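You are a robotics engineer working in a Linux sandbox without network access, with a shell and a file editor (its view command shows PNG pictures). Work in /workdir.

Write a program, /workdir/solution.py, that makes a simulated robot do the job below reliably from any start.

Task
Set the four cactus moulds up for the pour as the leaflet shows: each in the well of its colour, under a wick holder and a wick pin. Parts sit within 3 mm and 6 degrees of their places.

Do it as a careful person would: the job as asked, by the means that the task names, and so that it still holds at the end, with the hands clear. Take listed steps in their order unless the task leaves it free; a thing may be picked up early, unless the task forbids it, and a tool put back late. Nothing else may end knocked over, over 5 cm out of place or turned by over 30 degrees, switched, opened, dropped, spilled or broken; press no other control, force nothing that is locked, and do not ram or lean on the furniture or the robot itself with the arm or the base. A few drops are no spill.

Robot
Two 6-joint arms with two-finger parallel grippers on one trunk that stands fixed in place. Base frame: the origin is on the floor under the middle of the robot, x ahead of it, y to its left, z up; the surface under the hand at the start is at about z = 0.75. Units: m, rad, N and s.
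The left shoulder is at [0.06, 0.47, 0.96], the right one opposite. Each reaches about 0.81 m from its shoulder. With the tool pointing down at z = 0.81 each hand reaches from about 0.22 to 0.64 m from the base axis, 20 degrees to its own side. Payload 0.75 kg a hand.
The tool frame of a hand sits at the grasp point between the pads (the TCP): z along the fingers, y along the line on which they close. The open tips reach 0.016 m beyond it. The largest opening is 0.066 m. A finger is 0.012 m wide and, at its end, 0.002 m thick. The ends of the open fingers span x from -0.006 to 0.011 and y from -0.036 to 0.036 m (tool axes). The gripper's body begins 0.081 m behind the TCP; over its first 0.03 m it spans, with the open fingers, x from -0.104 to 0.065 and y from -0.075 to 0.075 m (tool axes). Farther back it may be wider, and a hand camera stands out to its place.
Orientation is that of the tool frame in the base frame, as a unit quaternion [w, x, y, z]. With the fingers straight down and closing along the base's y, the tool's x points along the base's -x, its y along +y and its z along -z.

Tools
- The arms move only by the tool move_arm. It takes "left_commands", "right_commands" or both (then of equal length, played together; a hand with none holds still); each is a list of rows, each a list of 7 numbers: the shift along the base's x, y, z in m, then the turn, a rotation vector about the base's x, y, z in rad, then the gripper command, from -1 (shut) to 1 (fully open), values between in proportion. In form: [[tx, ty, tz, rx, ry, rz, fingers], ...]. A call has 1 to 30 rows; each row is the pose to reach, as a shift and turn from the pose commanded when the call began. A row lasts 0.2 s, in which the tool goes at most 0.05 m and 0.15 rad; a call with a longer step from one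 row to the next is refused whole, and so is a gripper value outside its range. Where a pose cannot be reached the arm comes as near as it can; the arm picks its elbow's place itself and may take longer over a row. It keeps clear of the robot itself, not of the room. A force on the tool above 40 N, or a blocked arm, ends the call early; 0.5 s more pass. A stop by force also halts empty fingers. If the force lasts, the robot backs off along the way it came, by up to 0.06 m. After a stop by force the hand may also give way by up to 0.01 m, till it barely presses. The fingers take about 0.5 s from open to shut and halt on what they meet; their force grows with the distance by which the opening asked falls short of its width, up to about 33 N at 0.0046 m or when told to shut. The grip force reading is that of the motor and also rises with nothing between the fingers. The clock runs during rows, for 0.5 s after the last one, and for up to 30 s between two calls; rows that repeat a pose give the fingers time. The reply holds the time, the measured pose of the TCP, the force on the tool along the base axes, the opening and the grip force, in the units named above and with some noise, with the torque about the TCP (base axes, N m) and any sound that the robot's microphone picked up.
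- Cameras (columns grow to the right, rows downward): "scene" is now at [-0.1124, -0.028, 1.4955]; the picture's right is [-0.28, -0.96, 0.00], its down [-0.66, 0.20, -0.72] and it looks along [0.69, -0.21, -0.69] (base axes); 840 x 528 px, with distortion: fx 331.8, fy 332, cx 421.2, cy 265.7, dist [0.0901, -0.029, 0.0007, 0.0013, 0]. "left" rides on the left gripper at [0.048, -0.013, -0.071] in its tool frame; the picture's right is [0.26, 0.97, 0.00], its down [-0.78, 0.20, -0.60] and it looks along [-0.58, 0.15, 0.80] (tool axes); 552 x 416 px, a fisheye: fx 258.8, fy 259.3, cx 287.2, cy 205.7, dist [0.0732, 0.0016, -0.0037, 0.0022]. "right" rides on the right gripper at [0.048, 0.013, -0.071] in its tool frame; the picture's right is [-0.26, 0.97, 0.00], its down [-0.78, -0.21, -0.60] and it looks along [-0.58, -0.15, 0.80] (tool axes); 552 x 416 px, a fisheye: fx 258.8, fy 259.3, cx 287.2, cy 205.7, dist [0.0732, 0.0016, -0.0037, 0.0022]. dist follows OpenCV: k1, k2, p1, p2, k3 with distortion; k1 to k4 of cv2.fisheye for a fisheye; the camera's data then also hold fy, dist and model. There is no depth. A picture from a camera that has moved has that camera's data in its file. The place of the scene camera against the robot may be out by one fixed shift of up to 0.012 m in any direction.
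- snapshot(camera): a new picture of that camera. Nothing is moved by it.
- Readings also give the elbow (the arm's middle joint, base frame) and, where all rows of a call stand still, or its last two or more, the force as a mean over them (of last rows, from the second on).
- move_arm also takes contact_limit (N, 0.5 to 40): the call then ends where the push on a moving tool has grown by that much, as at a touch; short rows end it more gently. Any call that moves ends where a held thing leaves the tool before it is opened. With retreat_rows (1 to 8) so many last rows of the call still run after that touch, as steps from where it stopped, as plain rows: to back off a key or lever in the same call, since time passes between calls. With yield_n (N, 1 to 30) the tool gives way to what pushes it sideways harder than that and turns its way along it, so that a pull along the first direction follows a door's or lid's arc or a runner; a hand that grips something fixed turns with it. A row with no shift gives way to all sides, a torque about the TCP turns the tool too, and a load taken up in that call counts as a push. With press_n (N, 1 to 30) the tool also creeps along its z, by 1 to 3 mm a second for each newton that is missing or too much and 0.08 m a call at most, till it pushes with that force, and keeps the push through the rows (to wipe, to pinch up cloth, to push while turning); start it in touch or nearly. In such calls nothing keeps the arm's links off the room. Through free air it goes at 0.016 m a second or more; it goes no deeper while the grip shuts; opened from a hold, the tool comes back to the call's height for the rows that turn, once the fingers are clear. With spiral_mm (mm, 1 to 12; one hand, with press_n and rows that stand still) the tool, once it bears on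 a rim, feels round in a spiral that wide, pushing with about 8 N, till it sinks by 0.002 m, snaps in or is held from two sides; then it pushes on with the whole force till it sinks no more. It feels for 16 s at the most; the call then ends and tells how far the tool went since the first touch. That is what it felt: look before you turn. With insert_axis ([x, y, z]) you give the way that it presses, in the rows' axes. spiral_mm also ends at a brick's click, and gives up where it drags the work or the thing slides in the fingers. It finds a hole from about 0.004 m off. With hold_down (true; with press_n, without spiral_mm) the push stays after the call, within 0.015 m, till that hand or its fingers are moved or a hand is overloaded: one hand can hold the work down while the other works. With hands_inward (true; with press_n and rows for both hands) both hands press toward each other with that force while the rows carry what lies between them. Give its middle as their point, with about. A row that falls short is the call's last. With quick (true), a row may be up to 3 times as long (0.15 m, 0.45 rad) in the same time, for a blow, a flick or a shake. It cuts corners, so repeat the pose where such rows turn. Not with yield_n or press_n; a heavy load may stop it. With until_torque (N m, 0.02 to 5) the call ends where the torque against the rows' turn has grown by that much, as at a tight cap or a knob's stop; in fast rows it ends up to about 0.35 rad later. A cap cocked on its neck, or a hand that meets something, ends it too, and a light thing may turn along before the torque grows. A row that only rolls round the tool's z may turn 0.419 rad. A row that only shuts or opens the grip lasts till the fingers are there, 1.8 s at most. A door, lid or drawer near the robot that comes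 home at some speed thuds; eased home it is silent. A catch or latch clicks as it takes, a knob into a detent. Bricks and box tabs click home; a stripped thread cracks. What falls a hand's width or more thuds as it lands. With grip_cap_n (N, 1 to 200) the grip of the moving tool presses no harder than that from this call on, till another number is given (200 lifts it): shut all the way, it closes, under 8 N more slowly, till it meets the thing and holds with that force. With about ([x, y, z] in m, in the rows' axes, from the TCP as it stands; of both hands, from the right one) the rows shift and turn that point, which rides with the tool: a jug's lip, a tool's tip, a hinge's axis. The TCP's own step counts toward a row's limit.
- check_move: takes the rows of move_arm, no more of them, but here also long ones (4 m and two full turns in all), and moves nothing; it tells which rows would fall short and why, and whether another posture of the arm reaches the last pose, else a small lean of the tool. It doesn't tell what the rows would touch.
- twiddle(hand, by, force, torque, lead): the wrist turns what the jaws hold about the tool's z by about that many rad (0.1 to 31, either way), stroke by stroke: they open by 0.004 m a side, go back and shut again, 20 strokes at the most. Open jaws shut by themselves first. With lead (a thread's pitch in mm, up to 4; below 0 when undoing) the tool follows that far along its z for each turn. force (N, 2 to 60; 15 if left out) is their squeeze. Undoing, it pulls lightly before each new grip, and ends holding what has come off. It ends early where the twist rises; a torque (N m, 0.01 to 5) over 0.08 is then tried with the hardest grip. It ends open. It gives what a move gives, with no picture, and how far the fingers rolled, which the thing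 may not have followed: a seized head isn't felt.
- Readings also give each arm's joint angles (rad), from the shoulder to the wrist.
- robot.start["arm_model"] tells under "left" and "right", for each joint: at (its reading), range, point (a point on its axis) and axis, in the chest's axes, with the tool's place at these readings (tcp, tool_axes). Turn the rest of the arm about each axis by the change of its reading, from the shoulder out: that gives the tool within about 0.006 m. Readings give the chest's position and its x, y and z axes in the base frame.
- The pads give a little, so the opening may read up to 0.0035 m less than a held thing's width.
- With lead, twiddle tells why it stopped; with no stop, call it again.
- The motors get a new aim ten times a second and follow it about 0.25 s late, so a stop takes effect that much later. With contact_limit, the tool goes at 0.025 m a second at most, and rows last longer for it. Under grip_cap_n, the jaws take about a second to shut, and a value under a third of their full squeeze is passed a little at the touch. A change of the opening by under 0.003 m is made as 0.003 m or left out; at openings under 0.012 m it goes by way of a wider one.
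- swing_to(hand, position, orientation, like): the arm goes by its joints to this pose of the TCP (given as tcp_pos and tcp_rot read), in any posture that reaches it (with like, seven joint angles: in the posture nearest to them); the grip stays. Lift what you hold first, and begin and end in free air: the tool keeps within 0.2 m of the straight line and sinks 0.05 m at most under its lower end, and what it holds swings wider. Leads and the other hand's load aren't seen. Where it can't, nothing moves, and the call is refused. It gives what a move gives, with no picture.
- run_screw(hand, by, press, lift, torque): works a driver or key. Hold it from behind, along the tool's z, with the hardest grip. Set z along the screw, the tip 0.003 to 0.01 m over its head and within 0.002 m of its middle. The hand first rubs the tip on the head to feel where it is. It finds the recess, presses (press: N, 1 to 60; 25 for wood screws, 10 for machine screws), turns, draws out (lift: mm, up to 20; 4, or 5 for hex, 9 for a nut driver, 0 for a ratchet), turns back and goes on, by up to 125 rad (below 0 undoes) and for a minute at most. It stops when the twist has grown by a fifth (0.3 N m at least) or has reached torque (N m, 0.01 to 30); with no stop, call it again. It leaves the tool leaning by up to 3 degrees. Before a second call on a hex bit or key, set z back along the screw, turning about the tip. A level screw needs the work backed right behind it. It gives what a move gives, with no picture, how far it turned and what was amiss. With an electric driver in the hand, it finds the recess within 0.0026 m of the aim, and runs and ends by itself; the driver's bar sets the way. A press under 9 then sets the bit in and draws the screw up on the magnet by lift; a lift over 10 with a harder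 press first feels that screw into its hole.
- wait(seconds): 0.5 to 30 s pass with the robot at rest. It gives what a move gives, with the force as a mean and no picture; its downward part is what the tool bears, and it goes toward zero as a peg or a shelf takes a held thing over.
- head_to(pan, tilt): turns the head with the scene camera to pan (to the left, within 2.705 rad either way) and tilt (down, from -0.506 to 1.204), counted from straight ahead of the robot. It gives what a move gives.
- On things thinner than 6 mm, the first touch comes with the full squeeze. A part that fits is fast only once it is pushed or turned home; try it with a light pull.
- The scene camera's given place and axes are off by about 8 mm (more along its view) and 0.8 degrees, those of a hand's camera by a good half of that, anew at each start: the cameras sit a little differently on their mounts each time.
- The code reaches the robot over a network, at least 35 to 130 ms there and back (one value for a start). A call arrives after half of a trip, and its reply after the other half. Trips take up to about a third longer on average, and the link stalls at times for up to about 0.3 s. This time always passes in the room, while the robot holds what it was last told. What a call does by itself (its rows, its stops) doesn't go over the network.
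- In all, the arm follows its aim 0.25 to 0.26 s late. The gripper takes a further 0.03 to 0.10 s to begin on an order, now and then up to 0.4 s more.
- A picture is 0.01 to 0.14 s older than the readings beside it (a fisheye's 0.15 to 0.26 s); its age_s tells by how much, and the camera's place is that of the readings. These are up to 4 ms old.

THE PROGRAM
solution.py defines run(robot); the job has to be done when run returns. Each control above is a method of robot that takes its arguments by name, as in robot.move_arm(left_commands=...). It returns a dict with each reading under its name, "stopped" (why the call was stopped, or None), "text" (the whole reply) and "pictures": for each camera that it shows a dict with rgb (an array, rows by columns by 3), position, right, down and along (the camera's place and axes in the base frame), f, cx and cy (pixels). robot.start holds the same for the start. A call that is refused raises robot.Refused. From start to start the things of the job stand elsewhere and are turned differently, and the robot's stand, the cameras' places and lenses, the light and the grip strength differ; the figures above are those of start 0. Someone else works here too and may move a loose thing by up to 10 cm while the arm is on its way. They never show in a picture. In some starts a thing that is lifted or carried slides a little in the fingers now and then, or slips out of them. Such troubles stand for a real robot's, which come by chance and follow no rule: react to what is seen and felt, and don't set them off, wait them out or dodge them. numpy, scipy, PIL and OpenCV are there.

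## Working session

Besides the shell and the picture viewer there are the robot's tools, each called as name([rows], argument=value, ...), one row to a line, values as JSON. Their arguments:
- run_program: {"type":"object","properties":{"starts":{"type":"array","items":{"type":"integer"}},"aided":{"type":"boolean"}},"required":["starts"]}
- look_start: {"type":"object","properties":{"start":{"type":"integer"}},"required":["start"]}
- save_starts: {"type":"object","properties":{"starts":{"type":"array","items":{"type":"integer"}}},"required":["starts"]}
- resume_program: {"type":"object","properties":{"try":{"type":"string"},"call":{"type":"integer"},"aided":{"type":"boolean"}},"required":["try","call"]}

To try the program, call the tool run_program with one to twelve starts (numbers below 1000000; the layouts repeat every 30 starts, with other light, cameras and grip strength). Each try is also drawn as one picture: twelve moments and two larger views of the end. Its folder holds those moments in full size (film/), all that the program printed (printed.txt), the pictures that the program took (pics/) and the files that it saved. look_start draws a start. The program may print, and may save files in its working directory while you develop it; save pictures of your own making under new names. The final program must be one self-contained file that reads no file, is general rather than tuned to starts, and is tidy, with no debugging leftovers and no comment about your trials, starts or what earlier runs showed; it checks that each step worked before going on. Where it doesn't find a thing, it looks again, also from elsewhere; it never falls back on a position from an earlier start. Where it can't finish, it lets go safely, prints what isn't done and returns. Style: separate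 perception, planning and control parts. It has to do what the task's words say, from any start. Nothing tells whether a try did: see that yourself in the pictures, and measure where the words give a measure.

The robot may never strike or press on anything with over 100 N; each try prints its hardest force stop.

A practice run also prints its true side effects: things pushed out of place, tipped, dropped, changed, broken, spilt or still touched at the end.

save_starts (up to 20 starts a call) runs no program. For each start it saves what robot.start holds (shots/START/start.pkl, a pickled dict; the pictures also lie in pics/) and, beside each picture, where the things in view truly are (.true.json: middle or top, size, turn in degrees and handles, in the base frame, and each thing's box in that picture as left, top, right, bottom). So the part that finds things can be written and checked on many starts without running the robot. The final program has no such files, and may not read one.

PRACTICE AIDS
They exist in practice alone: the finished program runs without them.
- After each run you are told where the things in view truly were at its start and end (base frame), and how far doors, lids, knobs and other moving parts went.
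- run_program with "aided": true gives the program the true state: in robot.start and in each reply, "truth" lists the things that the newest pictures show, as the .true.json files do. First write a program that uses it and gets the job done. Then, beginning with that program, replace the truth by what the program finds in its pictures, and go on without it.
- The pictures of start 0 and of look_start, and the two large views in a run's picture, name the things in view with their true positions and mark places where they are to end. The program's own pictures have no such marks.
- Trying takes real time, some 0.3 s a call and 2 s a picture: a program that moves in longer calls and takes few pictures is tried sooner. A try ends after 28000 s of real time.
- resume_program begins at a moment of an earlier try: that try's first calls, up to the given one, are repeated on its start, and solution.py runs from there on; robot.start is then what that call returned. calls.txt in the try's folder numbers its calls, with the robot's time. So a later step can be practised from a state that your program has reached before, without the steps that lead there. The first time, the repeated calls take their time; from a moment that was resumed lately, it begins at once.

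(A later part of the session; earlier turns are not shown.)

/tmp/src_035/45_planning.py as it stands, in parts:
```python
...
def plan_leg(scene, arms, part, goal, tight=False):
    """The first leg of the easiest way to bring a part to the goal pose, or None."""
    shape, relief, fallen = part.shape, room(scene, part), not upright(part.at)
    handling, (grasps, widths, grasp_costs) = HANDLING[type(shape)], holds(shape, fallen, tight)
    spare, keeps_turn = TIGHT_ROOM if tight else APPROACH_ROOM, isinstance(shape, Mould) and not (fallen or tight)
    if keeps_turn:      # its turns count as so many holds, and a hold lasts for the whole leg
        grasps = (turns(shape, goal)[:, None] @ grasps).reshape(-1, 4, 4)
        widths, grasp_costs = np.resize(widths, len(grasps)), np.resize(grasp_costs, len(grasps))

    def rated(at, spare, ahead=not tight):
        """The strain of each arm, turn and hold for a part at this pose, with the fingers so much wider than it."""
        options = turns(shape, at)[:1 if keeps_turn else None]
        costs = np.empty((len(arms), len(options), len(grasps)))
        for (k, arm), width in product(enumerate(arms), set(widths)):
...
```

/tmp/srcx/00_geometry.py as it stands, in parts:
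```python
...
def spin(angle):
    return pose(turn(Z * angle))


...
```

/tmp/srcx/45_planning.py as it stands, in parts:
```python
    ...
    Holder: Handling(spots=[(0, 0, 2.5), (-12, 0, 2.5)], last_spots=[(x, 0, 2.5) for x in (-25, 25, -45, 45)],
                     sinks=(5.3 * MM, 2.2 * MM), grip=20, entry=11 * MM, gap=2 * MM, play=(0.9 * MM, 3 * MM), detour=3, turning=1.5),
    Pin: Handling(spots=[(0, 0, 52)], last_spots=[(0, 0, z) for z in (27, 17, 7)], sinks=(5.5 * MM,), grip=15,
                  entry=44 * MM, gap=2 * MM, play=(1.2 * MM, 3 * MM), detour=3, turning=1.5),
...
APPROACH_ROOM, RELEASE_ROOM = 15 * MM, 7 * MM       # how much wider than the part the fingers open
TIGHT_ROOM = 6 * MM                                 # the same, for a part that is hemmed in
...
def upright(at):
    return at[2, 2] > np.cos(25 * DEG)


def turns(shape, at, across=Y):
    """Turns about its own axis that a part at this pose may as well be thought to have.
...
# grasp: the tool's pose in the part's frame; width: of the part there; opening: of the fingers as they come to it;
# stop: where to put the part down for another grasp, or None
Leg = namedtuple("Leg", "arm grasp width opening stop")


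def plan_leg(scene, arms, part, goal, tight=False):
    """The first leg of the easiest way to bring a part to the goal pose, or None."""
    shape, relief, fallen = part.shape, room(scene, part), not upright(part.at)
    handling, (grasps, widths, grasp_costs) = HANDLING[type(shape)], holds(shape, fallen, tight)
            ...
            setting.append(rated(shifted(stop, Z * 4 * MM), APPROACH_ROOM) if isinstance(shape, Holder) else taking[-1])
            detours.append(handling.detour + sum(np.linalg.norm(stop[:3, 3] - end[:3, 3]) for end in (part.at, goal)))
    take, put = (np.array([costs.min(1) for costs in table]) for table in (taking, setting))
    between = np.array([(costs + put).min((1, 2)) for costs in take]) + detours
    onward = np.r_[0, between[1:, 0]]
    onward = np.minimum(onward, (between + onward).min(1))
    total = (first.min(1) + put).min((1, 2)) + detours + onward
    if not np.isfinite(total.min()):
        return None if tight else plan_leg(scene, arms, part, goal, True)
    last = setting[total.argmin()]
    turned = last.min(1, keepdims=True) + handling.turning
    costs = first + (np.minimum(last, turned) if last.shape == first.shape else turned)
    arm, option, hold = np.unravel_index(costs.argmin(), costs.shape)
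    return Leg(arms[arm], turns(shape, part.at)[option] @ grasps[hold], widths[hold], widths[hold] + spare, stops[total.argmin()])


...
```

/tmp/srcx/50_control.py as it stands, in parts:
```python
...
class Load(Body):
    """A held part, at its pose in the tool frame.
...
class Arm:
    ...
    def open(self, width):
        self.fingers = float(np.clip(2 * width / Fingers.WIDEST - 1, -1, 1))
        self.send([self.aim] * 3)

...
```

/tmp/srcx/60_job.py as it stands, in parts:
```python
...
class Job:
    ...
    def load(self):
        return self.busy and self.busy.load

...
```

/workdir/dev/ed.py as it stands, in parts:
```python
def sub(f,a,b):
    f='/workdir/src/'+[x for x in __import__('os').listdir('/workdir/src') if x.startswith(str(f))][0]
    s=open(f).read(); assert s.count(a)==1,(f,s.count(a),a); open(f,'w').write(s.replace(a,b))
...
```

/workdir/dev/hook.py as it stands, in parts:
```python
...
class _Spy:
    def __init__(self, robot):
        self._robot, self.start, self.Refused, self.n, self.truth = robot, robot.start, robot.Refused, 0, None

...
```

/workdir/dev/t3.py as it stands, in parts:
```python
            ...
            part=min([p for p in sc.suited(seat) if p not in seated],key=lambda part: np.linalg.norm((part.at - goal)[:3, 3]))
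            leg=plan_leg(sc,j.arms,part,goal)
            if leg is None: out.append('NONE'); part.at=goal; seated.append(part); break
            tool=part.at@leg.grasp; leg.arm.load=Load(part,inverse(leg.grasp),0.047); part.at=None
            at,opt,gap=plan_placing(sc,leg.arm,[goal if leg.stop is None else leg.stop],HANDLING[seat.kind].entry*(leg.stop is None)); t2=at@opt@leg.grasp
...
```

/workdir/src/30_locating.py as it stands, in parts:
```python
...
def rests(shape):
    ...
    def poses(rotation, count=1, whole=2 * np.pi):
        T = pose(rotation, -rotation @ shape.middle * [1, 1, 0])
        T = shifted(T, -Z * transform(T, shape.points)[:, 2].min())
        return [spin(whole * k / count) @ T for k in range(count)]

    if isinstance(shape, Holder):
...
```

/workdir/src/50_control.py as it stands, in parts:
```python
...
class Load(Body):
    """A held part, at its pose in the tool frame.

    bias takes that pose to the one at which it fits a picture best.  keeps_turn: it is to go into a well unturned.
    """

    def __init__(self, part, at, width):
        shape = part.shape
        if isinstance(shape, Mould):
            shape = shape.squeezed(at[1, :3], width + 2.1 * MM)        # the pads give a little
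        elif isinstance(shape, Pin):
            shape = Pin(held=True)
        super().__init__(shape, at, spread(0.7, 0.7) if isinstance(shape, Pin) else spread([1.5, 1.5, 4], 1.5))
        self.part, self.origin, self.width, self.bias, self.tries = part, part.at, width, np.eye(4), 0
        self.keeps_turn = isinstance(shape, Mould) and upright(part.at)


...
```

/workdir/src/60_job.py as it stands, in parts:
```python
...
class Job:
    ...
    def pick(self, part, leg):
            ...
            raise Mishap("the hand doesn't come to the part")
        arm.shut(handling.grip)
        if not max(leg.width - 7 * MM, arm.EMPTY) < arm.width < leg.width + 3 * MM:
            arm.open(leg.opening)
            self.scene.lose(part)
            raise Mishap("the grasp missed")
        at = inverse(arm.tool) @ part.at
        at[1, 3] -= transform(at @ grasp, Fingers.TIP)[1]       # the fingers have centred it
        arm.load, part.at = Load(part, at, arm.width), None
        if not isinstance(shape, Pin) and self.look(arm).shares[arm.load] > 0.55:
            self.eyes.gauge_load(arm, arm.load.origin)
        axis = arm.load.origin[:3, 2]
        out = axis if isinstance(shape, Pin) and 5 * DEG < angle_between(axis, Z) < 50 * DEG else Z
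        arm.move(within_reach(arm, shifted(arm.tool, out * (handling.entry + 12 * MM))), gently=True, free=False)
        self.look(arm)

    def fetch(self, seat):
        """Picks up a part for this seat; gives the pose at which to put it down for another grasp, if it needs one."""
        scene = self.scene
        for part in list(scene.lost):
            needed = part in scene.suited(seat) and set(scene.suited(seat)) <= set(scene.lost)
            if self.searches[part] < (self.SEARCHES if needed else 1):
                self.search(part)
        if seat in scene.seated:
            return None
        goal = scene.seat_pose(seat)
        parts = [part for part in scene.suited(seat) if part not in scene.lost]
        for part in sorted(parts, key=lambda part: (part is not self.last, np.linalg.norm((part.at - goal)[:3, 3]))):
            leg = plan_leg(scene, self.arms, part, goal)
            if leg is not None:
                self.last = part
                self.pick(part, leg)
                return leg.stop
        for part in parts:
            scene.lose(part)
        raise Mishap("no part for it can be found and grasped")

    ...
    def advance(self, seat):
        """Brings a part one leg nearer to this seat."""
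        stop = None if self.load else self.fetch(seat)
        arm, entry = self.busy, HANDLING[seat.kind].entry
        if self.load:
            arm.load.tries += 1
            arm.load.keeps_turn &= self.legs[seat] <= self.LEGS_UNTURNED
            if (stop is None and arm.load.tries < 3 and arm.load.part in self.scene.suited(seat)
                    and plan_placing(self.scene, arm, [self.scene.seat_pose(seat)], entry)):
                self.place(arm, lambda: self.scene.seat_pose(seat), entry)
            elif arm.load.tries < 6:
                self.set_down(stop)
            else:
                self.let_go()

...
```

```bash
cd /workdir; export OMP_NUM_THREADS=1; cat > /tmp/e.py <<'EOF'
exec(open('/workdir/dev/ed.py').read())
sub(30,'''        return [spin(whole * k / count) @ T for k in range(count)]
''','''        return [spin(whole * (share - round(share))) @ T for share in np.arange(count) / count]
''')
sub(45,"detour=3, turning=1.5),\n    Pin","detour=3, turning=6),\n    Pin")
sub(45,'''# stop: where to put the part down for another grasp, or None
Leg = namedtuple("Leg", "arm grasp width opening stop")


def plan_leg(scene, arms, part, goal, tight=False):
    """The first leg of the easiest way to bring a part to the goal pose, or None."""
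''','''# stop: where to put the part down for another grasp, or None; keeps_turn: whether it is to arrive unturned about its axis
Leg = namedtuple("Leg", "arm grasp width opening stop keeps_turn")


def plan_leg(scene, arms, part, goal, keeps_turn, tight=False):
    """The first leg of the easiest way to bring a part to the goal pose, or None."""
''')
sub(45,'''    spare, keeps_turn = TIGHT_ROOM if tight else APPROACH_ROOM, isinstance(shape, Mould) and not (fallen or tight)
''','''    spare, keeps_turn = TIGHT_ROOM if tight else APPROACH_ROOM, keeps_turn and not (fallen or isinstance(shape, Pin))
''')
sub(45,'''        return None if tight else plan_leg(scene, arms, part, goal, True)
''','''        return None if tight else plan_leg(scene, arms, part, goal, keeps_turn=False, tight=not keeps_turn)
''')
sub(45,'''    return Leg(arms[arm], turns(shape, part.at)[option] @ grasps[hold], widths[hold], widths[hold] + spare, stops[total.argmin()])
''','''    grasp = turns(shape, part.at)[option] @ grasps[hold]
    return Leg(arms[arm], grasp, widths[hold], widths[hold] + spare, stops[total.argmin()], keeps_turn)
''')
sub(50,'''keeps_turn: it is to go into a well unturned.''','''keeps_turn: it is to be seated unturned.''')
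sub(50,'''    def __init__(self, part, at, width):
        shape = part.shape
''','''    def __init__(self, part, at, width, keeps_turn):
        shape = part.shape
''')
sub(50,'''        self.part, self.origin, self.width, self.bias, self.tries = part, part.at, width, np.eye(4), 0
        self.keeps_turn = isinstance(shape, Mould) and upright(part.at)
''','''        self.part, self.origin, self.width, self.keeps_turn = part, part.at, width, keeps_turn
        self.bias, self.tries = np.eye(4), 0
''')
sub(60,"Load(part, at, arm.width), None","Load(part, at, arm.width, leg.keeps_turn), None")
sub(60,"plan_leg(scene, self.arms, part, goal)","plan_leg(scene, self.arms, part, goal, self.legs[seat] <= self.LEGS_UNTURNED)")
sub(60,'''            arm.load.keeps_turn &= self.legs[seat] <= self.LEGS_UNTURNED
''','')
EOF
python3 /tmp/e.py; sed -i 's/plan_leg(sc,j.arms,part,goal)/plan_leg(sc,j.arms,part,goal,True)/; s/Load(part,inverse(leg.grasp),0.047)/Load(part,inverse(leg.grasp),0.047,leg.keeps_turn)/' dev/t3.py; grep -n "plan_leg\|Load(" dev/hook.py dev/x*.py; python3 dev/t3.py; sed -n '/^def plan_leg/,/^def plan_view/p' src/45_planning.py
```

```text
0 [0.415, -0.07] MpuL8/-67>-67~82@-107,73 MpuR8/45>45~84 MyeL8/-45>-45~83@-107,73 MyeR8/45>45~84 MblL16/-45>-45~92 MpiL8/-45>-45~86 HpiR27/0>0~96 HblR8/0>0~91 HyeR0/0>0~84 HpuR0/0>0~75 PpiR16/59>59~95 PblR8/59>59~89 PyeR0/45>45~84 PpuR0/29>29~75 t 0.9
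1 [0.465, -0.07] MpuL8/-45>-45~87@-107,73 MpuR8/45>45~88 MyeL8/-45>-45~87@-107,73 MyeR8/45>45~88 MblL8/-67>-67~82@-107,105 MblR16/45>45~89 MpiL8/-45>-45~92 HpiR8/0>-60~82@-140,9 HpiL16/-60>0~90 HblR16/0>0~93 HyeR8/0>0~86 HpuR8/0>0~78 PpiR27/75>75~95 PblR16/59>59~90 PyeR8/45>45~85 PpuR8/45>45~77 t 2.2
2 [0.415, -0.02] MpuL8/-67>-67~80@-107,41 MpuR8/45>45~86 MyeL22/-45>-45~93 MblL8/-45>-45~90 MpiL8/-45>-45~80 HpiR8/0>-60~88@-107,9 HpiL8/-60>0~84 HblR16/0>0~95 HyeR8/0>0~87 HpuR8/0>0~77 PpiR27/-75>59~95T PblR16/75>75~91 PyeR8/59>59~85 PpuR0/29>29~81 t 1.7
3 [0.415, -0.12] MpuR16/45>45~94 MyeL8/-45>-45~85@-107,105 MyeR8/45>45~81 MblL8/-67>-67~80@-107,137 MblR8/45>45~86 MpiL8/-45>-45~93 HpiR8/0>0~95 HblR0/0>0~87 HyeR0/0>0~78 HpuR0/0>0~70 PpiR8/59>59~93 PblR8/75>75~83 PyeR0/29>29~79 PpuR0/14>14~71 t 0.8
4 [0.515, -0.22] MpuR16/45>45~88 MyeR22/22>22~96 MblR27/22>22~96 MpiL16/-45>-45~89@-107,233 MpiR16/45>45~89 HpiR8/0>0~93 HblR8/0>0~85 HyeR8/0>0~79 HpuR8/0>0~74 PpiR8/45>45~93 PblR8/29>29~85 PyeR8/14>14~79 PpuR8/14>14~74 t 0.5
6 [0.515, -0.12] MpuL8/-45>-45~91@-140,105 MpuR8/45>45~87 MyeL16/-45>-45~88@-140,105 MyeR8/45>45~87 MblL8/-45>-45~86@-140,137 MblR16/45>45~90 MpiL22/-45>-45~95 HpiR8/0>-60~87@-107,41 HpiL31/-60>0~96 HblR16/0>0~92 HyeR8/0>0~87 HpuR8/0>0~80 PpiR22/45>45~95 PblR16/59>59~90 PyeR8/29>29~87 PpuR8/29>29~80 t 1.9
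10 [0.465, -0.12] MpuL8/-45>-45~82@-140,137 MpuR8/45>45~87 MyeL8/-45>-45~89@-107,105 MyeR8/45>45~85 MblL8/-45>-45~82@-140,137 MblR8/45>45~88 MpiL16/-45>-45~93 HpiR16/0>0~97 HblR8/0>0~90 HyeR8/0>0~81 HpuR8/0>0~73 PpiR16/59>59~93 PblR8/45>45~89 PyeR8/45>45~80 PpuR8/45>45~73 t 0.9
17 [0.465, -0.22] MpuR8/45>45~88 MyeR16/45>45~93 MblR16/45>45~96 MpiL8/-45>-45~88@-107,233 MpiR8/45>45~89 HpiR8/0>0~87 HblR8/0>0~79 HyeR8/0>0~72 HpuR8/0>0~66 PpiR8/45>45~86 PblR8/45>45~78 PyeR8/29>29~71 PpuR8/29>29~66 t 0.6
22 [0.465, -0.02] MpuL8/-45>-45~89@-107,9 MpuR8/45>45~86 MyeL8/-45>-45~89@-107,9 MyeR8/45>45~91 MblL8/-45>-45~95 MpiL8/-22>-22~86 HpiR8/0>59~87@-140,41 HpiL8/59>0~88 HblR27/0>0~96 HyeR8/0>0~92 HpuR8/0>0~83 PpiL40/-75>-75~96 PblR22/75>75~94 PyeR8/45>45~91 PpuR8/45>45~82 t 1.8
27 [0.465, -0.17] MpuR16/45>45~90 MyeL16/-45>-45~87@-107,137 MyeR8/45>45~83 MblL8/-45>-45~87@-107,169 MblR8/45>45~87 MpiL27/-22>-22~95 HpiR8/0>0~93 HblR8/0>0~84 HyeR8/0>0~76 HpuR8/0>0~69 PpiR8/45>45~92 PblR8/45>45~83 PyeR8/45>45~76 PpuR8/29>29~69 t 0.7
28 [0.415, -0.17] MpuR8/45>45~91 MyeR16/45>45~94 MblL8/-67>-67~78@-107,201 MblR8/45>45~88 MpiL16/-45>-45~95 HpiR8/0>0~88 HblR0/0>0~82 HyeR0/0>0~73 HpuR0/0>0~66 PpiR8/75>75~87 PblR0/29>29~82 PyeR0/14>14~74 PpuR0/14>14~67 t 0.5
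def plan_leg(scene, arms, part, goal, keeps_turn, tight=False):
    """The first leg of the easiest way to bring a part to the goal pose, or None."""
    shape, relief, fallen = part.shape, room(scene, part), not upright(part.at)
    handling, (grasps, widths, grasp_costs) = HANDLING[type(shape)], holds(shape, fallen, tight)
    spare, keeps_turn = TIGHT_ROOM if tight else APPROACH_ROOM, keeps_turn and not (fallen or isinstance(shape, Pin))
    if keeps_turn:      # its turns count as so many holds, and a hold lasts for the whole leg
        grasps = (turns(shape, goal)[:, None] @ grasps).reshape(-1, 4, 4)
        widths, grasp_costs = np.resize(widths, len(grasps)), np.resize(grasp_costs, len(grasps))

    def rated(at, spare, ahead=not tight):
        """The strain of each arm, turn and hold for a part at this pose, with the fingers so much wider than it."""
        options = turns(shape, at)[:1 if keeps_turn else None]
        costs = np.empty((len(arms), len(options), len(grasps)))
        for (k, arm), width in product(enumerate(arms), set(widths)):
            tools = (at @ options[:, None] @ grasps[widths == width]).reshape(-1, 4, 4)
            cost = strain(arm, tools, relief, width + spare, CARRY_HEIGHT - at[2, 3], ahead)
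            costs[k][:, widths == width] = cost.reshape(len(options), -1)
        return costs + grasp_costs

    first = rated(part.at, spare, ahead=False)
    stops, setting = [None], [rated(shifted(goal, Z * handling.gap), RELEASE_ROOM)]
    taking, detours = [np.full_like(setting[0], np.inf)], [0]
    if np.isfinite(first.min()) and (first.min(1) + setting[0].min(1)).min() > 3 + handling.detour:
        for stop in free_places(scene, shape, relief, [way for way in rests(shape)[:2] if fallen or upright(way[0])]):
            stops.append(stop)
            taking.append(rated(stop, APPROACH_ROOM))
            setting.append(rated(shifted(stop, Z * 4 * MM), APPROACH_ROOM) if isinstance(shape, Holder) else taking[-1])
            detours.append(handling.detour + sum(np.linalg.norm(stop[:3, 3] - end[:3, 3]) for end in (part.at, goal)))
    take, put = (np.array([costs.min(1) for costs in table]) for table in (taking, setting))
    between = np.array([(costs + put).min((1, 2)) for costs in take]) + detours
    onward = np.r_[0, between[1:, 0]]
    onward = np.minimum(onward, (between + onward).min(1))
    total = (first.min(1) + put).min((1, 2)) + detours + onward
    if not np.isfinite(total.min()):
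        return None if tight else plan_leg(scene, arms, part, goal, keeps_turn=False, tight=not keeps_turn)
    last = setting[total.argmin()]
    turned = last.min(1, keepdims=True) + handling.turning
    costs = first + (np.minimum(last, turned) if last.shape == first.shape else turned)
    arm, option, hold = np.unravel_index(costs.argmin(), costs.shape)
    grasp = turns(shape, part.at)[option] @ grasps[hold]
    return Leg(arms[arm], grasp, widths[hold], widths[hold] + spare, stops[total.argmin()], keeps_turn)


def plan_placing(scene, arm, places, entry):
    """The place, the turn of the held part there and the gap to let it go at that suit the hold the arm has; or None."""
    shape, relief, handling = arm.load.shape, room(scene), HANDLING[type(arm.load.shape)]
    highest = min(entry - 3.5 * MM, 10 * MM) if entry else 14 * MM
    across = arm.load.at[0 if abs(arm.load.at[1, 2]) > 0.7 else 1]
    count = 1 if entry and arm.load.keeps_turn else None
    options = [(at, option, gap) for at in places for option in turns(shape, at, across)[:count]
               for gap in np.arange(handling.gap, highest, 1.5 * MM)]
    if not options:
        return None
    tools = np.array([shifted(at @ option, Z * (gap + 0.5 * MM)) for at, option, gap in options]) @ inverse(arm.load.at)
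    costs = strain(arm, tools, relief, shape.WIDTH + RELEASE_ROOM, CARRY_HEIGHT - places[0][2, 3])
    costs += [handling.turning * (option[0, 0] < 0.999) + gap / MM for _, option, gap in options]
    return options[costs.argmin()] if np.isfinite(costs).any() else None


def plan_view(scene, arm, point, distance, unlike=(), axis=None):
```

```bash
cd /workdir; cat dev/x5.py; echo ------; head -c 1500 dev/x4.py; echo -----; head -c 1200 dev/x3.py; cat dev/build.sh
```

```text
# ---- experiment: each mould slips out once on its way to the well
SEATS[:] = SEATS[:4]
Job.LEGS_PER_SEAT, Job.SEARCHES, Job.INSPECTIONS = 10, 1, 1
below = lambda seat: []


class _Dropper:
    def __init__(self, robot):
        self._r, self.start, self.Refused = robot, robot.start, robot.Refused
        self.rng = np.random.default_rng(int(abs(robot.start["right_tcp_pos"][0]) * 1e4 + abs(robot.start["left_force"][0]) * 1e3))
        self.goal, self.done = None, []

    def __getattr__(self, name):
        return getattr(self._r, name)

    def move_arm(self, **kw):
        job = self.job
        key = "left_commands" if "left_commands" in kw else "right_commands"
        rows = np.array(kw[key])
        if self.goal is None or not job.load:
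            return self._r.move_arm(**kw)
        arm = job.busy
        near = np.linalg.norm((transform(arm.tool, arm.load.at[:3, 3]) + rows[:, :3] - self.goal)[:, :2], axis=1) < self.within
        if not near.any() or np.ptp(rows[:, :2], axis=0).max() < 0.01:
            return self._r.move_arm(**kw)
        k = near.argmax()
        rows = np.vstack([rows, rows[-1:], rows[-1:], rows[-1:]])[:min(k + 3, 30)]
        rows[min(k, 27):, 6] = 1
        self.goal = None
        self._r.move_arm(**{key: rows.tolist()})
        reply = self._r.wait(seconds=0.5)
        aim = pose(turn(rows[-1, 3:6]) @ arm.aim[:3, :3], arm.aim[:3, 3] + rows[-1, :3])
        now = arm.read_pose(reply)
        row = [*(now - aim)[:3, 3], *turn_vector(now[:3, :3] @ aim[:3, :3].T), -1]
        reply = dict(self._r.move_arm(**{key: [row] * 6}))
        reply["stopped"] = "DROP"
        return reply


_place = Job.place


def _marking(self, arm, where, entry):
    robot = self.robot
    if entry and arm.load.part not in robot.done:
        robot.done.append(arm.load.part)
        robot.goal, robot.within = where()[:3, 3], robot.rng.uniform(0.015, 0.14)
    return _place(self, arm, where, entry)


Job.place = _marking


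def run(robot):
    robot = _Dropper(robot)
    robot.job = job = Job(robot)
    job.finish(job.work())
------


# ---- experiment: moulds thrown down so that they tip
SEATS[:] = SEATS[:4]
Job.LEGS_PER_SEAT, Job.SEARCHES, Job.INSPECTIONS = 10, 1, 1
_place = Job.place


def _throwing(self, arm, where, entry):
    if not hasattr(self, "rng"):
        self.rng, self.thrown = np.random.default_rng(int(abs(self.robot.start["right_tcp_pos"][0]) * 1e4)), []
    rng, part = self.rng, arm.load.part
    if entry and part not in self.thrown and len(self.thrown) < 3 and rng.random() < 0.8:
        for _ in range(300):
            side = np.sign(arm.kinematics.shoulder[1])
            spot = transform(self.scene.stand.at, [rng.uniform(-0.12, 0.0), rng.uniform(-0.14, 0.2), rng.uniform(0.125, 0.15)])
            now = np.arctan2(-arm.tool[2, 0], -arm.tool[2, 2])
            R = turn(Z * (-side * rng.uniform(20, 60) * DEG)) @ turn(-Y * min(now + rng.uniform(55, 75) * DEG, 85 * DEG)) @ DOWN
            tool = pose(R, spot)
            q, stretch = arm.calibration.postures(tool[None])
            if stretch[0] < 0.95 and abs(q[0, 3]) < 3 and q[0, 2] < 2.6 and lift_needed(room(self.scene), tool[None], 0.066, 10 * MM, arm.load)[0] < 0:
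                self.thrown.append(part)
                upright_tool = pose(arm.tool[:3, :3], spot)
                self.travel(arm, upright_tool)
                x, y, z, w = Rotation.from_matrix(R).as_quat()
                back = arm.aim
                self.robot.swing_to(hand=arm.side, position=spot.tolist(), orientation=[w, x, y, z])
                key = arm.side +-----


# ---- experiment: injected drops
DROP = {Mould: 0.2, Holder: 0.3, Pin: 0.7}
MAXDROPS = 6


class _Dropper:
    def __init__(self, robot):
        self._r, self.start, self.Refused = robot, robot.start, robot.Refused
        self.rng = np.random.default_rng(int(abs(robot.start["right_tcp_pos"][0]) * 1e4 + abs(robot.start["left_force"][0]) * 1e3))
        self.load, self.left, self.drops = None, None, 0

    def __getattr__(self, name):
        return getattr(self._r, name)

    def move_arm(self, **kw):
        job, rng = self.job, self.rng
        if job.load is not self.load:
            self.load, self.left = job.load, None
            if job.load and self.drops < MAXDROPS and rng.random() < DROP[type(job.load.shape)]:
                self.left = int(rng.integers(*{Mould: (24, 46), Holder: (22, 44), Pin: (30, 46)}[type(job.load.shape)]))
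        key = "left_commands" if "left_commands" in kw else "right_commands"
        rows = np.array(kw[key])
        if self.left is None or not job.load or rows[0, 6] > -1:
            return self._r.move_arm(**kw)
        if self.left >= len(rows):
            self.left -= len(rows)
            return self._r.move_arm(**kw)
        rows = r#!/bin/bash
cd /workdir; cat src/*.py "$@" > solution.py; python3 -c "import ast;ast.parse(open('solution.py').read())"; wc -l solution.py
```

```bash
cd /workdir; dev/build.sh dev/hook.py
```

```text
2353 solution.py
```

run_program(starts=[721,728,722,746,726,734,742,772], aided=true)

```text
start 721: the program ran to its end; ended at 841 s after 506 calls; force stops 0; side effects: none; picture: runs/036_start721/film.png
truly, at the start (base frame, m): pink cactus mould middle [0.465, 0.235, 0.779], turned -90.0 degrees; three-hole wick holder middle [0.465, -0.28, 0.773], turned -90.0 degrees; wick pin middle [0.335, -0.24, 0.792], turned -90.0 degrees; blue cactus mould middle [0.365, 0.235, 0.779], turned -90.0 degrees; three-hole wick holder middle [0.465, -0.32, 0.773], turned -90.0 degrees; wick pin middle [0.335, -0.29, 0.792], turned -90.0 degrees; yellow cactus mould middle [0.465, 0.147, 0.779], turned -90.0 degrees; three-hole wick holder middle [0.465, -0.36, 0.773], turned -90.0 degrees; wick pin middle [0.335, -0.34, 0.792], turned -90.0 degrees; purple cactus mould middle [0.365, 0.147, 0.779], turned -90.0 degrees; three-hole wick holder middle [0.465, -0.4, 0.773], turned -90.0 degrees; wick pin middle [0.335, -0.39, 0.792], turned -90.0 degrees; cactus mould board middle [0.405, -0.07, 0.778], turned -90.0 degrees; mould stand middle [0.465, -0.07, 0.789], turned -90.0 degrees; seven-cup succulent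 mould middle [0.611, -0.113, 0.836], turned -80.0 degrees; kitchen scale tare button middle [0.589, 0.02, 0.769], slid to -0.0 (shut 0.0, open 0.002)
truly, at the end (base frame, m): pink cactus mould middle [0.466, 0.05, 0.787], turned -90.0 degrees; three-hole wick holder middle [0.465, 0.05, 0.81], turned -90.0 degrees; wick pin middle [0.465, 0.05, 0.799], turned -90.0 degrees; blue cactus mould middle [0.465, -0.03, 0.787], turned -90.0 degrees; three-hole wick holder middle [0.465, -0.031, 0.81], turned -90.0 degrees; wick pin middle [0.464, -0.03, 0.799], turned -91.0 degrees; yellow cactus mould middle [0.466, -0.111, 0.787], turned -90.0 degrees; three-hole wick holder middle [0.465, -0.11, 0.81], turned -90.0 degrees; wick pin middle [0.465, -0.111, 0.799], turned -89.0 degrees; purple cactus mould middle [0.464, -0.191, 0.787], turned -90.0 degrees; three-hole wick holder middle [0.465, -0.19, 0.81], turned -90.0 degrees; wick pin middle [0.464, -0.191, 0.799], turned -89.0 degrees; small flower mould middle [0.584, -0.583, 0.756], turned -65.0 degrees; cactus mould middle [0.587, -0.638, 0.769], turned -90.0 degrees; flat daisy mould middle [0.623, -0.511, 0.755], turned -77.0 degrees; ink pad middle [0.65, 0.495, 0.758], turned -90.0 degrees
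truly, parts that move: kitchen scale tare button slides from 0 (shut) to 2 (open) mm: -0 at the start, -0 to -0 on the way, -0 at the end; tool case lid turns from 0 (shut) to 100 (open) degrees: -0 at the start, -0 to -0 on the way, -0 at the end
254 advance: a part isn't where it was
calls 506 cpu 86 mishaps 1

start 728: the program ran to its end; ended at 1088 s after 645 calls; force stops 0; side effects: none; picture: runs/036_start728/film.png
truly, at the start (base frame, m): pink cactus mould middle [0.465, 0.235, 0.779], turned -90.0 degrees; three-hole wick holder middle [0.465, -0.28, 0.773], turned -90.0 degrees; wick pin middle [0.335, -0.24, 0.792], turned -90.0 degrees; blue cactus mould middle [0.365, 0.235, 0.779], turned -90.0 degrees; three-hole wick holder middle [0.465, -0.32, 0.773], turned -90.0 degrees; wick pin middle [0.335, -0.29, 0.792], turned -90.0 degrees; yellow cactus mould middle [0.465, 0.147, 0.779], turned -90.0 degrees; three-hole wick holder middle [0.465, -0.36, 0.773], turned -90.0 degrees; wick pin middle [0.335, -0.34, 0.792], turned -90.0 degrees; purple cactus mould middle [0.365, 0.147, 0.779], turned -90.0 degrees; three-hole wick holder middle [0.465, -0.4, 0.773], turned -90.0 degrees; wick pin middle [0.335, -0.39, 0.792], turned -90.0 degrees; cactus mould middle [0.587, -0.638, 0.769], turned -90.0 degrees; brown mailer box middle [0.602, 0.35, 0.763], turned -88.0 degrees; small flower mould middle [0.584, -0.583, 0.756], turned -65.0 degrees; heat dial middle [0.628, -0.684, 0.778], turned to 0.0 degrees (shut 0.0, open 252.0)
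truly, at the end (base frame, m): pink cactus mould middle [0.465, 0.05, 0.787], turned -90.0 degrees; three-hole wick holder middle [0.465, 0.05, 0.81], turned -90.0 degrees; wick pin middle [0.465, 0.05, 0.799], turned -89.0 degrees; blue cactus mould middle [0.466, -0.03, 0.787], turned -90.0 degrees; three-hole wick holder middle [0.465, -0.029, 0.81], turned -90.0 degrees; wick pin middle [0.466, -0.029, 0.799], turned -89.0 degrees; yellow cactus mould middle [0.465, -0.11, 0.787], turned -90.0 degrees; three-hole wick holder middle [0.465, -0.11, 0.81], turned -90.0 degrees; wick pin middle [0.464, -0.11, 0.799], turned -91.0 degrees; purple cactus mould middle [0.465, -0.19, 0.787], turned -90.0 degrees; three-hole wick holder middle [0.465, -0.191, 0.81], turned -90.0 degrees; wick pin middle [0.466, -0.191, 0.799], turned -91.0 degrees; small flower mould middle [0.584, -0.583, 0.756], turned -65.0 degrees; cactus mould middle [0.587, -0.638, 0.769], turned -90.0 degrees; flat daisy mould middle [0.623, -0.511, 0.755], turned -77.0 degrees; ink pad middle [0.65, 0.495, 0.758], turned -90.0 degrees
truly, parts that move: heat dial turns from 0 (shut) to 252 (open) degrees: 0 at the start, 0 to 0 on the way, 0 at the end; kitchen scale tare button slides from 0 (shut) to 2 (open) mm: -0 at the start, -0 to -0 on the way, -0 at the end; tool case lid turns from 0 (shut) to 100 (open) degrees: -0 at the start, -0 to -0 on the way, -0 at the end
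231 advance: right camera doesn't show kit where it should be
282 advance: right camera doesn't show kit where it should be
321 advance: right camera doesn't show kit where it should be
358 advance: right camera doesn't show kit where it should be
calls 645 cpu 120 mishaps 4

start 722: the program ran to its end; ended at 831 s after 504 calls; force stops 0; side effects: none; picture: runs/036_start722/film.png
truly, at the start (base frame, m): pink cactus mould middle [0.415, 0.285, 0.779], turned -90.0 degrees; three-hole wick holder middle [0.415, -0.23, 0.773], turned -90.0 degrees; wick pin middle [0.285, -0.19, 0.792], turned -90.0 degrees; blue cactus mould middle [0.315, 0.285, 0.779], turned -90.0 degrees; three-hole wick holder middle [0.415, -0.27, 0.773], turned -90.0 degrees; wick pin middle [0.285, -0.24, 0.792], turned -90.0 degrees; yellow cactus mould middle [0.415, 0.197, 0.779], turned -90.0 degrees; three-hole wick holder middle [0.415, -0.31, 0.773], turned -90.0 degrees; wick pin middle [0.285, -0.29, 0.792], turned -90.0 degrees; purple cactus mould middle [0.315, 0.197, 0.779], turned -90.0 degrees; three-hole wick holder middle [0.415, -0.35, 0.773], turned -90.0 degrees; wick pin middle [0.285, -0.34, 0.792], turned -90.0 degrees; mould stand middle [0.415, -0.02, 0.789], turned -90.0 degrees; cactus mould board middle [0.355, -0.02, 0.778], turned -90.0 degrees; seven-cup succulent mould middle [0.561, -0.063, 0.836], turned -80.0 degrees; kitchen scale tare button middle [0.539, 0.07, 0.769], slid to -0.0 (shut 0.0, open 0.002)
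truly, at the end (base frame, m): pink cactus mould middle [0.415, 0.101, 0.787], turned -90.0 degrees; three-hole wick holder middle [0.415, 0.1, 0.81], turned -90.0 degrees; wick pin middle [0.415, 0.1, 0.799], turned 43.0 degrees; blue cactus mould middle [0.415, 0.021, 0.787], turned -89.0 degrees; three-hole wick holder middle [0.415, 0.02, 0.81], turned -90.0 degrees; wick pin middle [0.414, 0.02, 0.799], turned -91.0 degrees; yellow cactus mould middle [0.415, -0.06, 0.787], turned -90.0 degrees; three-hole wick holder middle [0.415, -0.059, 0.81], turned -90.0 degrees; wick pin middle [0.415, -0.059, 0.799], turned -93.0 degrees; purple cactus mould middle [0.414, -0.14, 0.787], turned -90.0 degrees; three-hole wick holder middle [0.415, -0.14, 0.81], turned -90.0 degrees; wick pin middle [0.415, -0.141, 0.799], turned -90.0 degrees; cactus mould middle [0.537, -0.588, 0.769], turned -90.0 degrees; small flower mould middle [0.534, -0.533, 0.756], turned -65.0 degrees; brown mailer box middle [0.552, 0.4, 0.763], turned -88.0 degrees; flat daisy mould middle [0.573, -0.461, 0.755], turned -77.0 degrees
truly, parts that move: kitchen scale tare button slides from 0 (shut) to 2 (open) mm: -0 at the start, -0 to -0 on the way, -0 at the end; heat dial turns from 0 (shut) to 252 (open) degrees: 0 at the start, 0 to 0 on the way, 0 at the end; tool case lid turns from 0 (shut) to 100 (open) degrees: -0 at the start, -0 to -0 on the way, -0 at the end
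calls 504 cpu 75 mishaps 0

start 746: the program ran to its end; ended at 791 s after 486 calls; force stops 0; side effects: none; picture: runs/036_start746/film.png
truly, at the start (base frame, m): pink cactus mould middle [0.415, 0.285, 0.779], turned -90.0 degrees; three-hole wick holder middle [0.415, -0.23, 0.773], turned -90.0 degrees; wick pin middle [0.285, -0.19, 0.792], turned -90.0 degrees; blue cactus mould middle [0.315, 0.285, 0.779], turned -90.0 degrees; three-hole wick holder middle [0.415, -0.27, 0.773], turned -90.0 degrees; wick pin middle [0.285, -0.24, 0.792], turned -90.0 degrees; yellow cactus mould middle [0.415, 0.197, 0.779], turned -90.0 degrees; three-hole wick holder middle [0.415, -0.31, 0.773], turned -90.0 degrees; wick pin middle [0.285, -0.29, 0.792], turned -90.0 degrees; purple cactus mould middle [0.315, 0.197, 0.779], turned -90.0 degrees; three-hole wick holder middle [0.415, -0.35, 0.773], turned -90.0 degrees; wick pin middle [0.285, -0.34, 0.792], turned -90.0 degrees; cactus mould board middle [0.355, -0.02, 0.778], turned -90.0 degrees; mould stand middle [0.415, -0.02, 0.789], turned -90.0 degrees; seven-cup succulent mould middle [0.561, -0.063, 0.836], turned -80.0 degrees; kitchen scale tare button middle [0.539, 0.07, 0.769], slid to -0.0 (shut 0.0, open 0.002)
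truly, at the end (base frame, m): pink cactus mould middle [0.415, 0.101, 0.787], turned -90.0 degrees; three-hole wick holder middle [0.415, 0.101, 0.81], turned -90.0 degrees; wick pin middle [0.415, 0.101, 0.799], turned -90.0 degrees; blue cactus mould middle [0.415, 0.021, 0.787], turned -90.0 degrees; three-hole wick holder middle [0.415, 0.019, 0.81], turned -90.0 degrees; wick pin middle [0.415, 0.02, 0.799], turned -87.0 degrees; yellow cactus mould middle [0.415, -0.059, 0.787], turned -91.0 degrees; three-hole wick holder middle [0.414, -0.06, 0.81], turned -90.0 degrees; wick pin middle [0.414, -0.06, 0.799], turned -90.0 degrees; purple cactus mould middle [0.414, -0.14, 0.787], turned -89.0 degrees; three-hole wick holder middle [0.414, -0.141, 0.81], turned -90.0 degrees; wick pin middle [0.414, -0.14, 0.799], turned -89.0 degrees; cactus mould middle [0.537, -0.588, 0.769], turned -90.0 degrees; small flower mould middle [0.534, -0.533, 0.756], turned -65.0 degrees; brown mailer box middle [0.552, 0.4, 0.763], turned -88.0 degrees; flat daisy mould middle [0.573, -0.461, 0.755], turned -77.0 degrees
truly, parts that move: kitchen scale tare button slides from 0 (shut) to 2 (open) mm: -0 at the start, -0 to -0 on the way, -0 at the end; tool case lid turns from 0 (shut) to 100 (open) degrees: -0 at the start, -0 to -0 on the way, -0 at the end
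calls 486 cpu 79 mishaps 0

start 726: the program ran to its end; ended at 801 s after 497 calls; force stops 0; side effects: none; picture: runs/036_start726/film.png
truly, at the start (base frame, m): pink cactus mould middle [0.515, 0.185, 0.779], turned -90.0 degrees; three-hole wick holder middle [0.515, -0.33, 0.773], turned -90.0 degrees; wick pin middle [0.385, -0.29, 0.792], turned -90.0 degrees; blue cactus mould middle [0.415, 0.185, 0.779], turned -90.0 degrees; three-hole wick holder middle [0.515, -0.37, 0.773], turned -90.0 degrees; wick pin middle [0.385, -0.34, 0.792], turned -90.0 degrees; yellow cactus mould middle [0.515, 0.097, 0.779], turned -90.0 degrees; three-hole wick holder middle [0.515, -0.41, 0.773], turned -90.0 degrees; wick pin middle [0.385, -0.39, 0.792], turned -90.0 degrees; purple cactus mould middle [0.415, 0.097, 0.779], turned -90.0 degrees; three-hole wick holder middle [0.515, -0.45, 0.773], turned -90.0 degrees; wick pin middle [0.385, -0.44, 0.792], turned -90.0 degrees; cactus mould board middle [0.455, -0.12, 0.778], turned -90.0 degrees; mould stand middle [0.515, -0.12, 0.789], turned -90.0 degrees; kitchen scale tare button middle [0.639, -0.03, 0.769], slid to -0.0 (shut 0.0, open 0.002); seven-cup succulent mould middle [0.661, -0.163, 0.836], turned -80.0 degrees
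truly, at the end (base frame, m): pink cactus mould middle [0.515, 0.001, 0.787], turned -90.0 degrees; three-hole wick holder middle [0.514, 0.0, 0.81], turned -90.0 degrees; wick pin middle [0.514, 0.0, 0.799], turned -89.0 degrees; blue cactus mould middle [0.515, -0.081, 0.787], turned -90.0 degrees; three-hole wick holder middle [0.515, -0.08, 0.81], turned -90.0 degrees; wick pin middle [0.514, -0.08, 0.799], turned -90.0 degrees; yellow cactus mould middle [0.515, -0.161, 0.787], turned -90.0 degrees; three-hole wick holder middle [0.515, -0.161, 0.81], turned -90.0 degrees; wick pin middle [0.515, -0.161, 0.799], turned -89.0 degrees; purple cactus mould middle [0.514, -0.241, 0.787], turned -90.0 degrees; three-hole wick holder middle [0.515, -0.241, 0.81], turned -90.0 degrees; wick pin middle [0.515, -0.24, 0.799], turned -85.0 degrees; small flower mould middle [0.634, -0.633, 0.756], turned -65.0 degrees
truly, parts that move: kitchen scale tare button slides from 0 (shut) to 2 (open) mm: -0 at the start, -0 to -0 on the way, -0 at the end; tool case lid turns from 0 (shut) to 100 (open) degrees: -0 at the start, -0 to -0 on the way, -0 at the end
calls 497 cpu 78 mishaps 0

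start 734: the program ran to its end; ended at 777 s after 485 calls; force stops 0; side effects: none; picture: runs/036_start734/film.png
truly, at the start (base frame, m): pink cactus mould middle [0.515, 0.185, 0.779], turned -90.0 degrees; three-hole wick holder middle [0.515, -0.33, 0.773], turned -90.0 degrees; wick pin middle [0.385, -0.29, 0.792], turned -90.0 degrees; blue cactus mould middle [0.415, 0.185, 0.779], turned -90.0 degrees; three-hole wick holder middle [0.515, -0.37, 0.773], turned -90.0 degrees; wick pin middle [0.385, -0.34, 0.792], turned -90.0 degrees; yellow cactus mould middle [0.515, 0.097, 0.779], turned -90.0 degrees; three-hole wick holder middle [0.515, -0.41, 0.773], turned -90.0 degrees; wick pin middle [0.385, -0.39, 0.792], turned -90.0 degrees; purple cactus mould middle [0.415, 0.097, 0.779], turned -90.0 degrees; three-hole wick holder middle [0.515, -0.45, 0.773], turned -90.0 degrees; wick pin middle [0.385, -0.44, 0.792], turned -90.0 degrees; cactus mould board middle [0.455, -0.12, 0.778], turned -90.0 degrees; mould stand middle [0.515, -0.12, 0.789], turned -90.0 degrees; seven-cup succulent mould middle [0.661, -0.163, 0.836], turned -80.0 degrees; kitchen scale tare button middle [0.639, -0.03, 0.769], slid to -0.0 (shut 0.0, open 0.002)
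truly, at the end (base frame, m): pink cactus mould middle [0.515, 0.0, 0.787], turned -90.0 degrees; three-hole wick holder middle [0.514, 0.0, 0.81], turned -90.0 degrees; wick pin middle [0.515, 0.0, 0.799], turned -86.0 degrees; blue cactus mould middle [0.515, -0.081, 0.787], turned -90.0 degrees; three-hole wick holder middle [0.514, -0.08, 0.81], turned -90.0 degrees; wick pin middle [0.514, -0.08, 0.799], turned -90.0 degrees; yellow cactus mould middle [0.516, -0.16, 0.787], turned -90.0 degrees; three-hole wick holder middle [0.515, -0.161, 0.81], turned -90.0 degrees; wick pin middle [0.515, -0.161, 0.799], turned -89.0 degrees; purple cactus mould middle [0.515, -0.24, 0.787], turned -90.0 degrees; three-hole wick holder middle [0.515, -0.24, 0.81], turned -90.0 degrees; wick pin middle [0.515, -0.24, 0.799], turned -90.0 degrees; small flower mould middle [0.634, -0.633, 0.756], turned -65.0 degrees
truly, parts that move: kitchen scale tare button slides from 0 (shut) to 2 (open) mm: -0 at the start, -0 to -0 on the way, -0 at the end; tool case lid turns from 0 (shut) to 100 (open) degrees: -0 at the start, -0 to -0 on the way, -0 at the end
calls 485 cpu 76 mishaps 0

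start 742: the program ran to its end; ended at 844 s after 514 calls; force stops 0; side effects: none; picture: runs/036_start742/film.png
truly, at the start (base frame, m): pink cactus mould middle [0.465, 0.285, 0.779], turned -90.0 degrees; three-hole wick holder middle [0.465, -0.23, 0.773], turned -90.0 degrees; wick pin middle [0.335, -0.19, 0.792], turned -90.0 degrees; blue cactus mould middle [0.365, 0.285, 0.779], turned -90.0 degrees; three-hole wick holder middle [0.465, -0.27, 0.773], turned -90.0 degrees; wick pin middle [0.335, -0.24, 0.792], turned -90.0 degrees; yellow cactus mould middle [0.465, 0.197, 0.779], turned -90.0 degrees; three-hole wick holder middle [0.465, -0.31, 0.773], turned -90.0 degrees; wick pin middle [0.335, -0.29, 0.792], turned -90.0 degrees; purple cactus mould middle [0.365, 0.197, 0.779], turned -90.0 degrees; three-hole wick holder middle [0.465, -0.35, 0.773], turned -90.0 degrees; wick pin middle [0.335, -0.34, 0.792], turned -90.0 degrees; cactus mould middle [0.587, -0.588, 0.769], turned -90.0 degrees; small flower mould middle [0.584, -0.533, 0.756], turned -65.0 degrees; heat dial middle [0.628, -0.634, 0.778], turned to 0.0 degrees (shut 0.0, open 252.0); steel cup hook middle [0.6, -0.667, 0.752], turned -90.0 degrees
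truly, at the end (base frame, m): pink cactus mould middle [0.464, 0.1, 0.787], turned -90.0 degrees; three-hole wick holder middle [0.465, 0.1, 0.81], turned -90.0 degrees; wick pin middle [0.465, 0.099, 0.799], turned 60.0 degrees; blue cactus mould middle [0.465, 0.019, 0.787], turned -90.0 degrees; three-hole wick holder middle [0.465, 0.02, 0.81], turned -90.0 degrees; wick pin middle [0.465, 0.019, 0.799], turned -87.0 degrees; yellow cactus mould middle [0.465, -0.06, 0.787], turned -90.0 degrees; three-hole wick holder middle [0.465, -0.061, 0.81], turned -90.0 degrees; wick pin middle [0.464, -0.061, 0.799], turned -88.0 degrees; purple cactus mould middle [0.465, -0.141, 0.787], turned -90.0 degrees; three-hole wick holder middle [0.465, -0.141, 0.81], turned -90.0 degrees; wick pin middle [0.465, -0.14, 0.799], turned -86.0 degrees; cactus mould middle [0.587, -0.588, 0.769], turned -90.0 degrees; small flower mould middle [0.584, -0.533, 0.756], turned -65.0 degrees; brown mailer box middle [0.602, 0.4, 0.763], turned -88.0 degrees; flat daisy mould middle [0.623, -0.461, 0.755], turned -77.0 degrees
truly, parts that move: heat dial turns from 0 (shut) to 252 (open) degrees: 0 at the start, 0 to 0 on the way, 0 at the end; kitchen scale tare button slides from 0 (shut) to 2 (open) mm: -0 at the start, -0 to -0 on the way, -0 at the end; tool case lid turns from 0 (shut) to 100 (open) degrees: -0 at the start, -0 to -0 on the way, -0 at the end
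397 advance: part has come to sit too badly in fingers
calls 514 cpu 83 mishaps 1

start 772: the program ran to its end; ended at 864 s after 508 calls; force stops 0; side effects: none; picture: runs/036_start772/film.png
truly, at the start (base frame, m): pink cactus mould middle [0.465, 0.285, 0.779], turned -90.0 degrees; three-hole wick holder middle [0.465, -0.23, 0.773], turned -90.0 degrees; wick pin middle [0.335, -0.19, 0.792], turned -90.0 degrees; blue cactus mould middle [0.365, 0.285, 0.779], turned -90.0 degrees; three-hole wick holder middle [0.465, -0.27, 0.773], turned -90.0 degrees; wick pin middle [0.335, -0.24, 0.792], turned -90.0 degrees; yellow cactus mould middle [0.465, 0.197, 0.779], turned -90.0 degrees; three-hole wick holder middle [0.465, -0.31, 0.773], turned -90.0 degrees; wick pin middle [0.335, -0.29, 0.792], turned -90.0 degrees; purple cactus mould middle [0.365, 0.197, 0.779], turned -90.0 degrees; three-hole wick holder middle [0.465, -0.35, 0.773], turned -90.0 degrees; wick pin middle [0.335, -0.34, 0.792], turned -90.0 degrees; cactus mould middle [0.587, -0.588, 0.769], turned -90.0 degrees; small flower mould middle [0.584, -0.533, 0.756], turned -65.0 degrees; heat dial middle [0.628, -0.634, 0.778], turned to 0.0 degrees (shut 0.0, open 252.0); steel cup hook middle [0.6, -0.667, 0.752], turned -90.0 degrees
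truly, at the end (base frame, m): pink cactus mould middle [0.465, 0.1, 0.787], turned -90.0 degrees; three-hole wick holder middle [0.465, 0.099, 0.81], turned -90.0 degrees; wick pin middle [0.464, 0.099, 0.799], turned 62.0 degrees; blue cactus mould middle [0.465, 0.021, 0.787], turned -90.0 degrees; three-hole wick holder middle [0.465, 0.019, 0.81], turned -90.0 degrees; wick pin middle [0.465, 0.019, 0.799], turned -88.0 degrees; yellow cactus mould middle [0.464, -0.06, 0.787], turned -90.0 degrees; three-hole wick holder middle [0.465, -0.061, 0.81], turned -90.0 degrees; wick pin middle [0.465, -0.061, 0.799], turned -88.0 degrees; purple cactus mould middle [0.465, -0.14, 0.787], turned -90.0 degrees; three-hole wick holder middle [0.465, -0.14, 0.81], turned -90.0 degrees; wick pin middle [0.465, -0.14, 0.799], turned -85.0 degrees; cactus mould middle [0.587, -0.588, 0.769], turned -90.0 degrees; small flower mould middle [0.584, -0.533, 0.756], turned -65.0 degrees; brown mailer box middle [0.602, 0.4, 0.763], turned -88.0 degrees; flat daisy mould middle [0.623, -0.461, 0.755], turned -77.0 degrees
truly, parts that move: heat dial turns from 0 (shut) to 252 (open) degrees: 0 at the start, 0 to 0 on the way, 0 at the end; kitchen scale tare button slides from 0 (shut) to 2 (open) mm: -0 at the start, -0 to -0 on the way, -0 at the end; tool case lid turns from 0 (shut) to 100 (open) degrees: -0 at the start, -0 to -0 on the way, -0 at the end
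264 advance: a part isn't where it was
calls 508 cpu 91 mishaps 1
```

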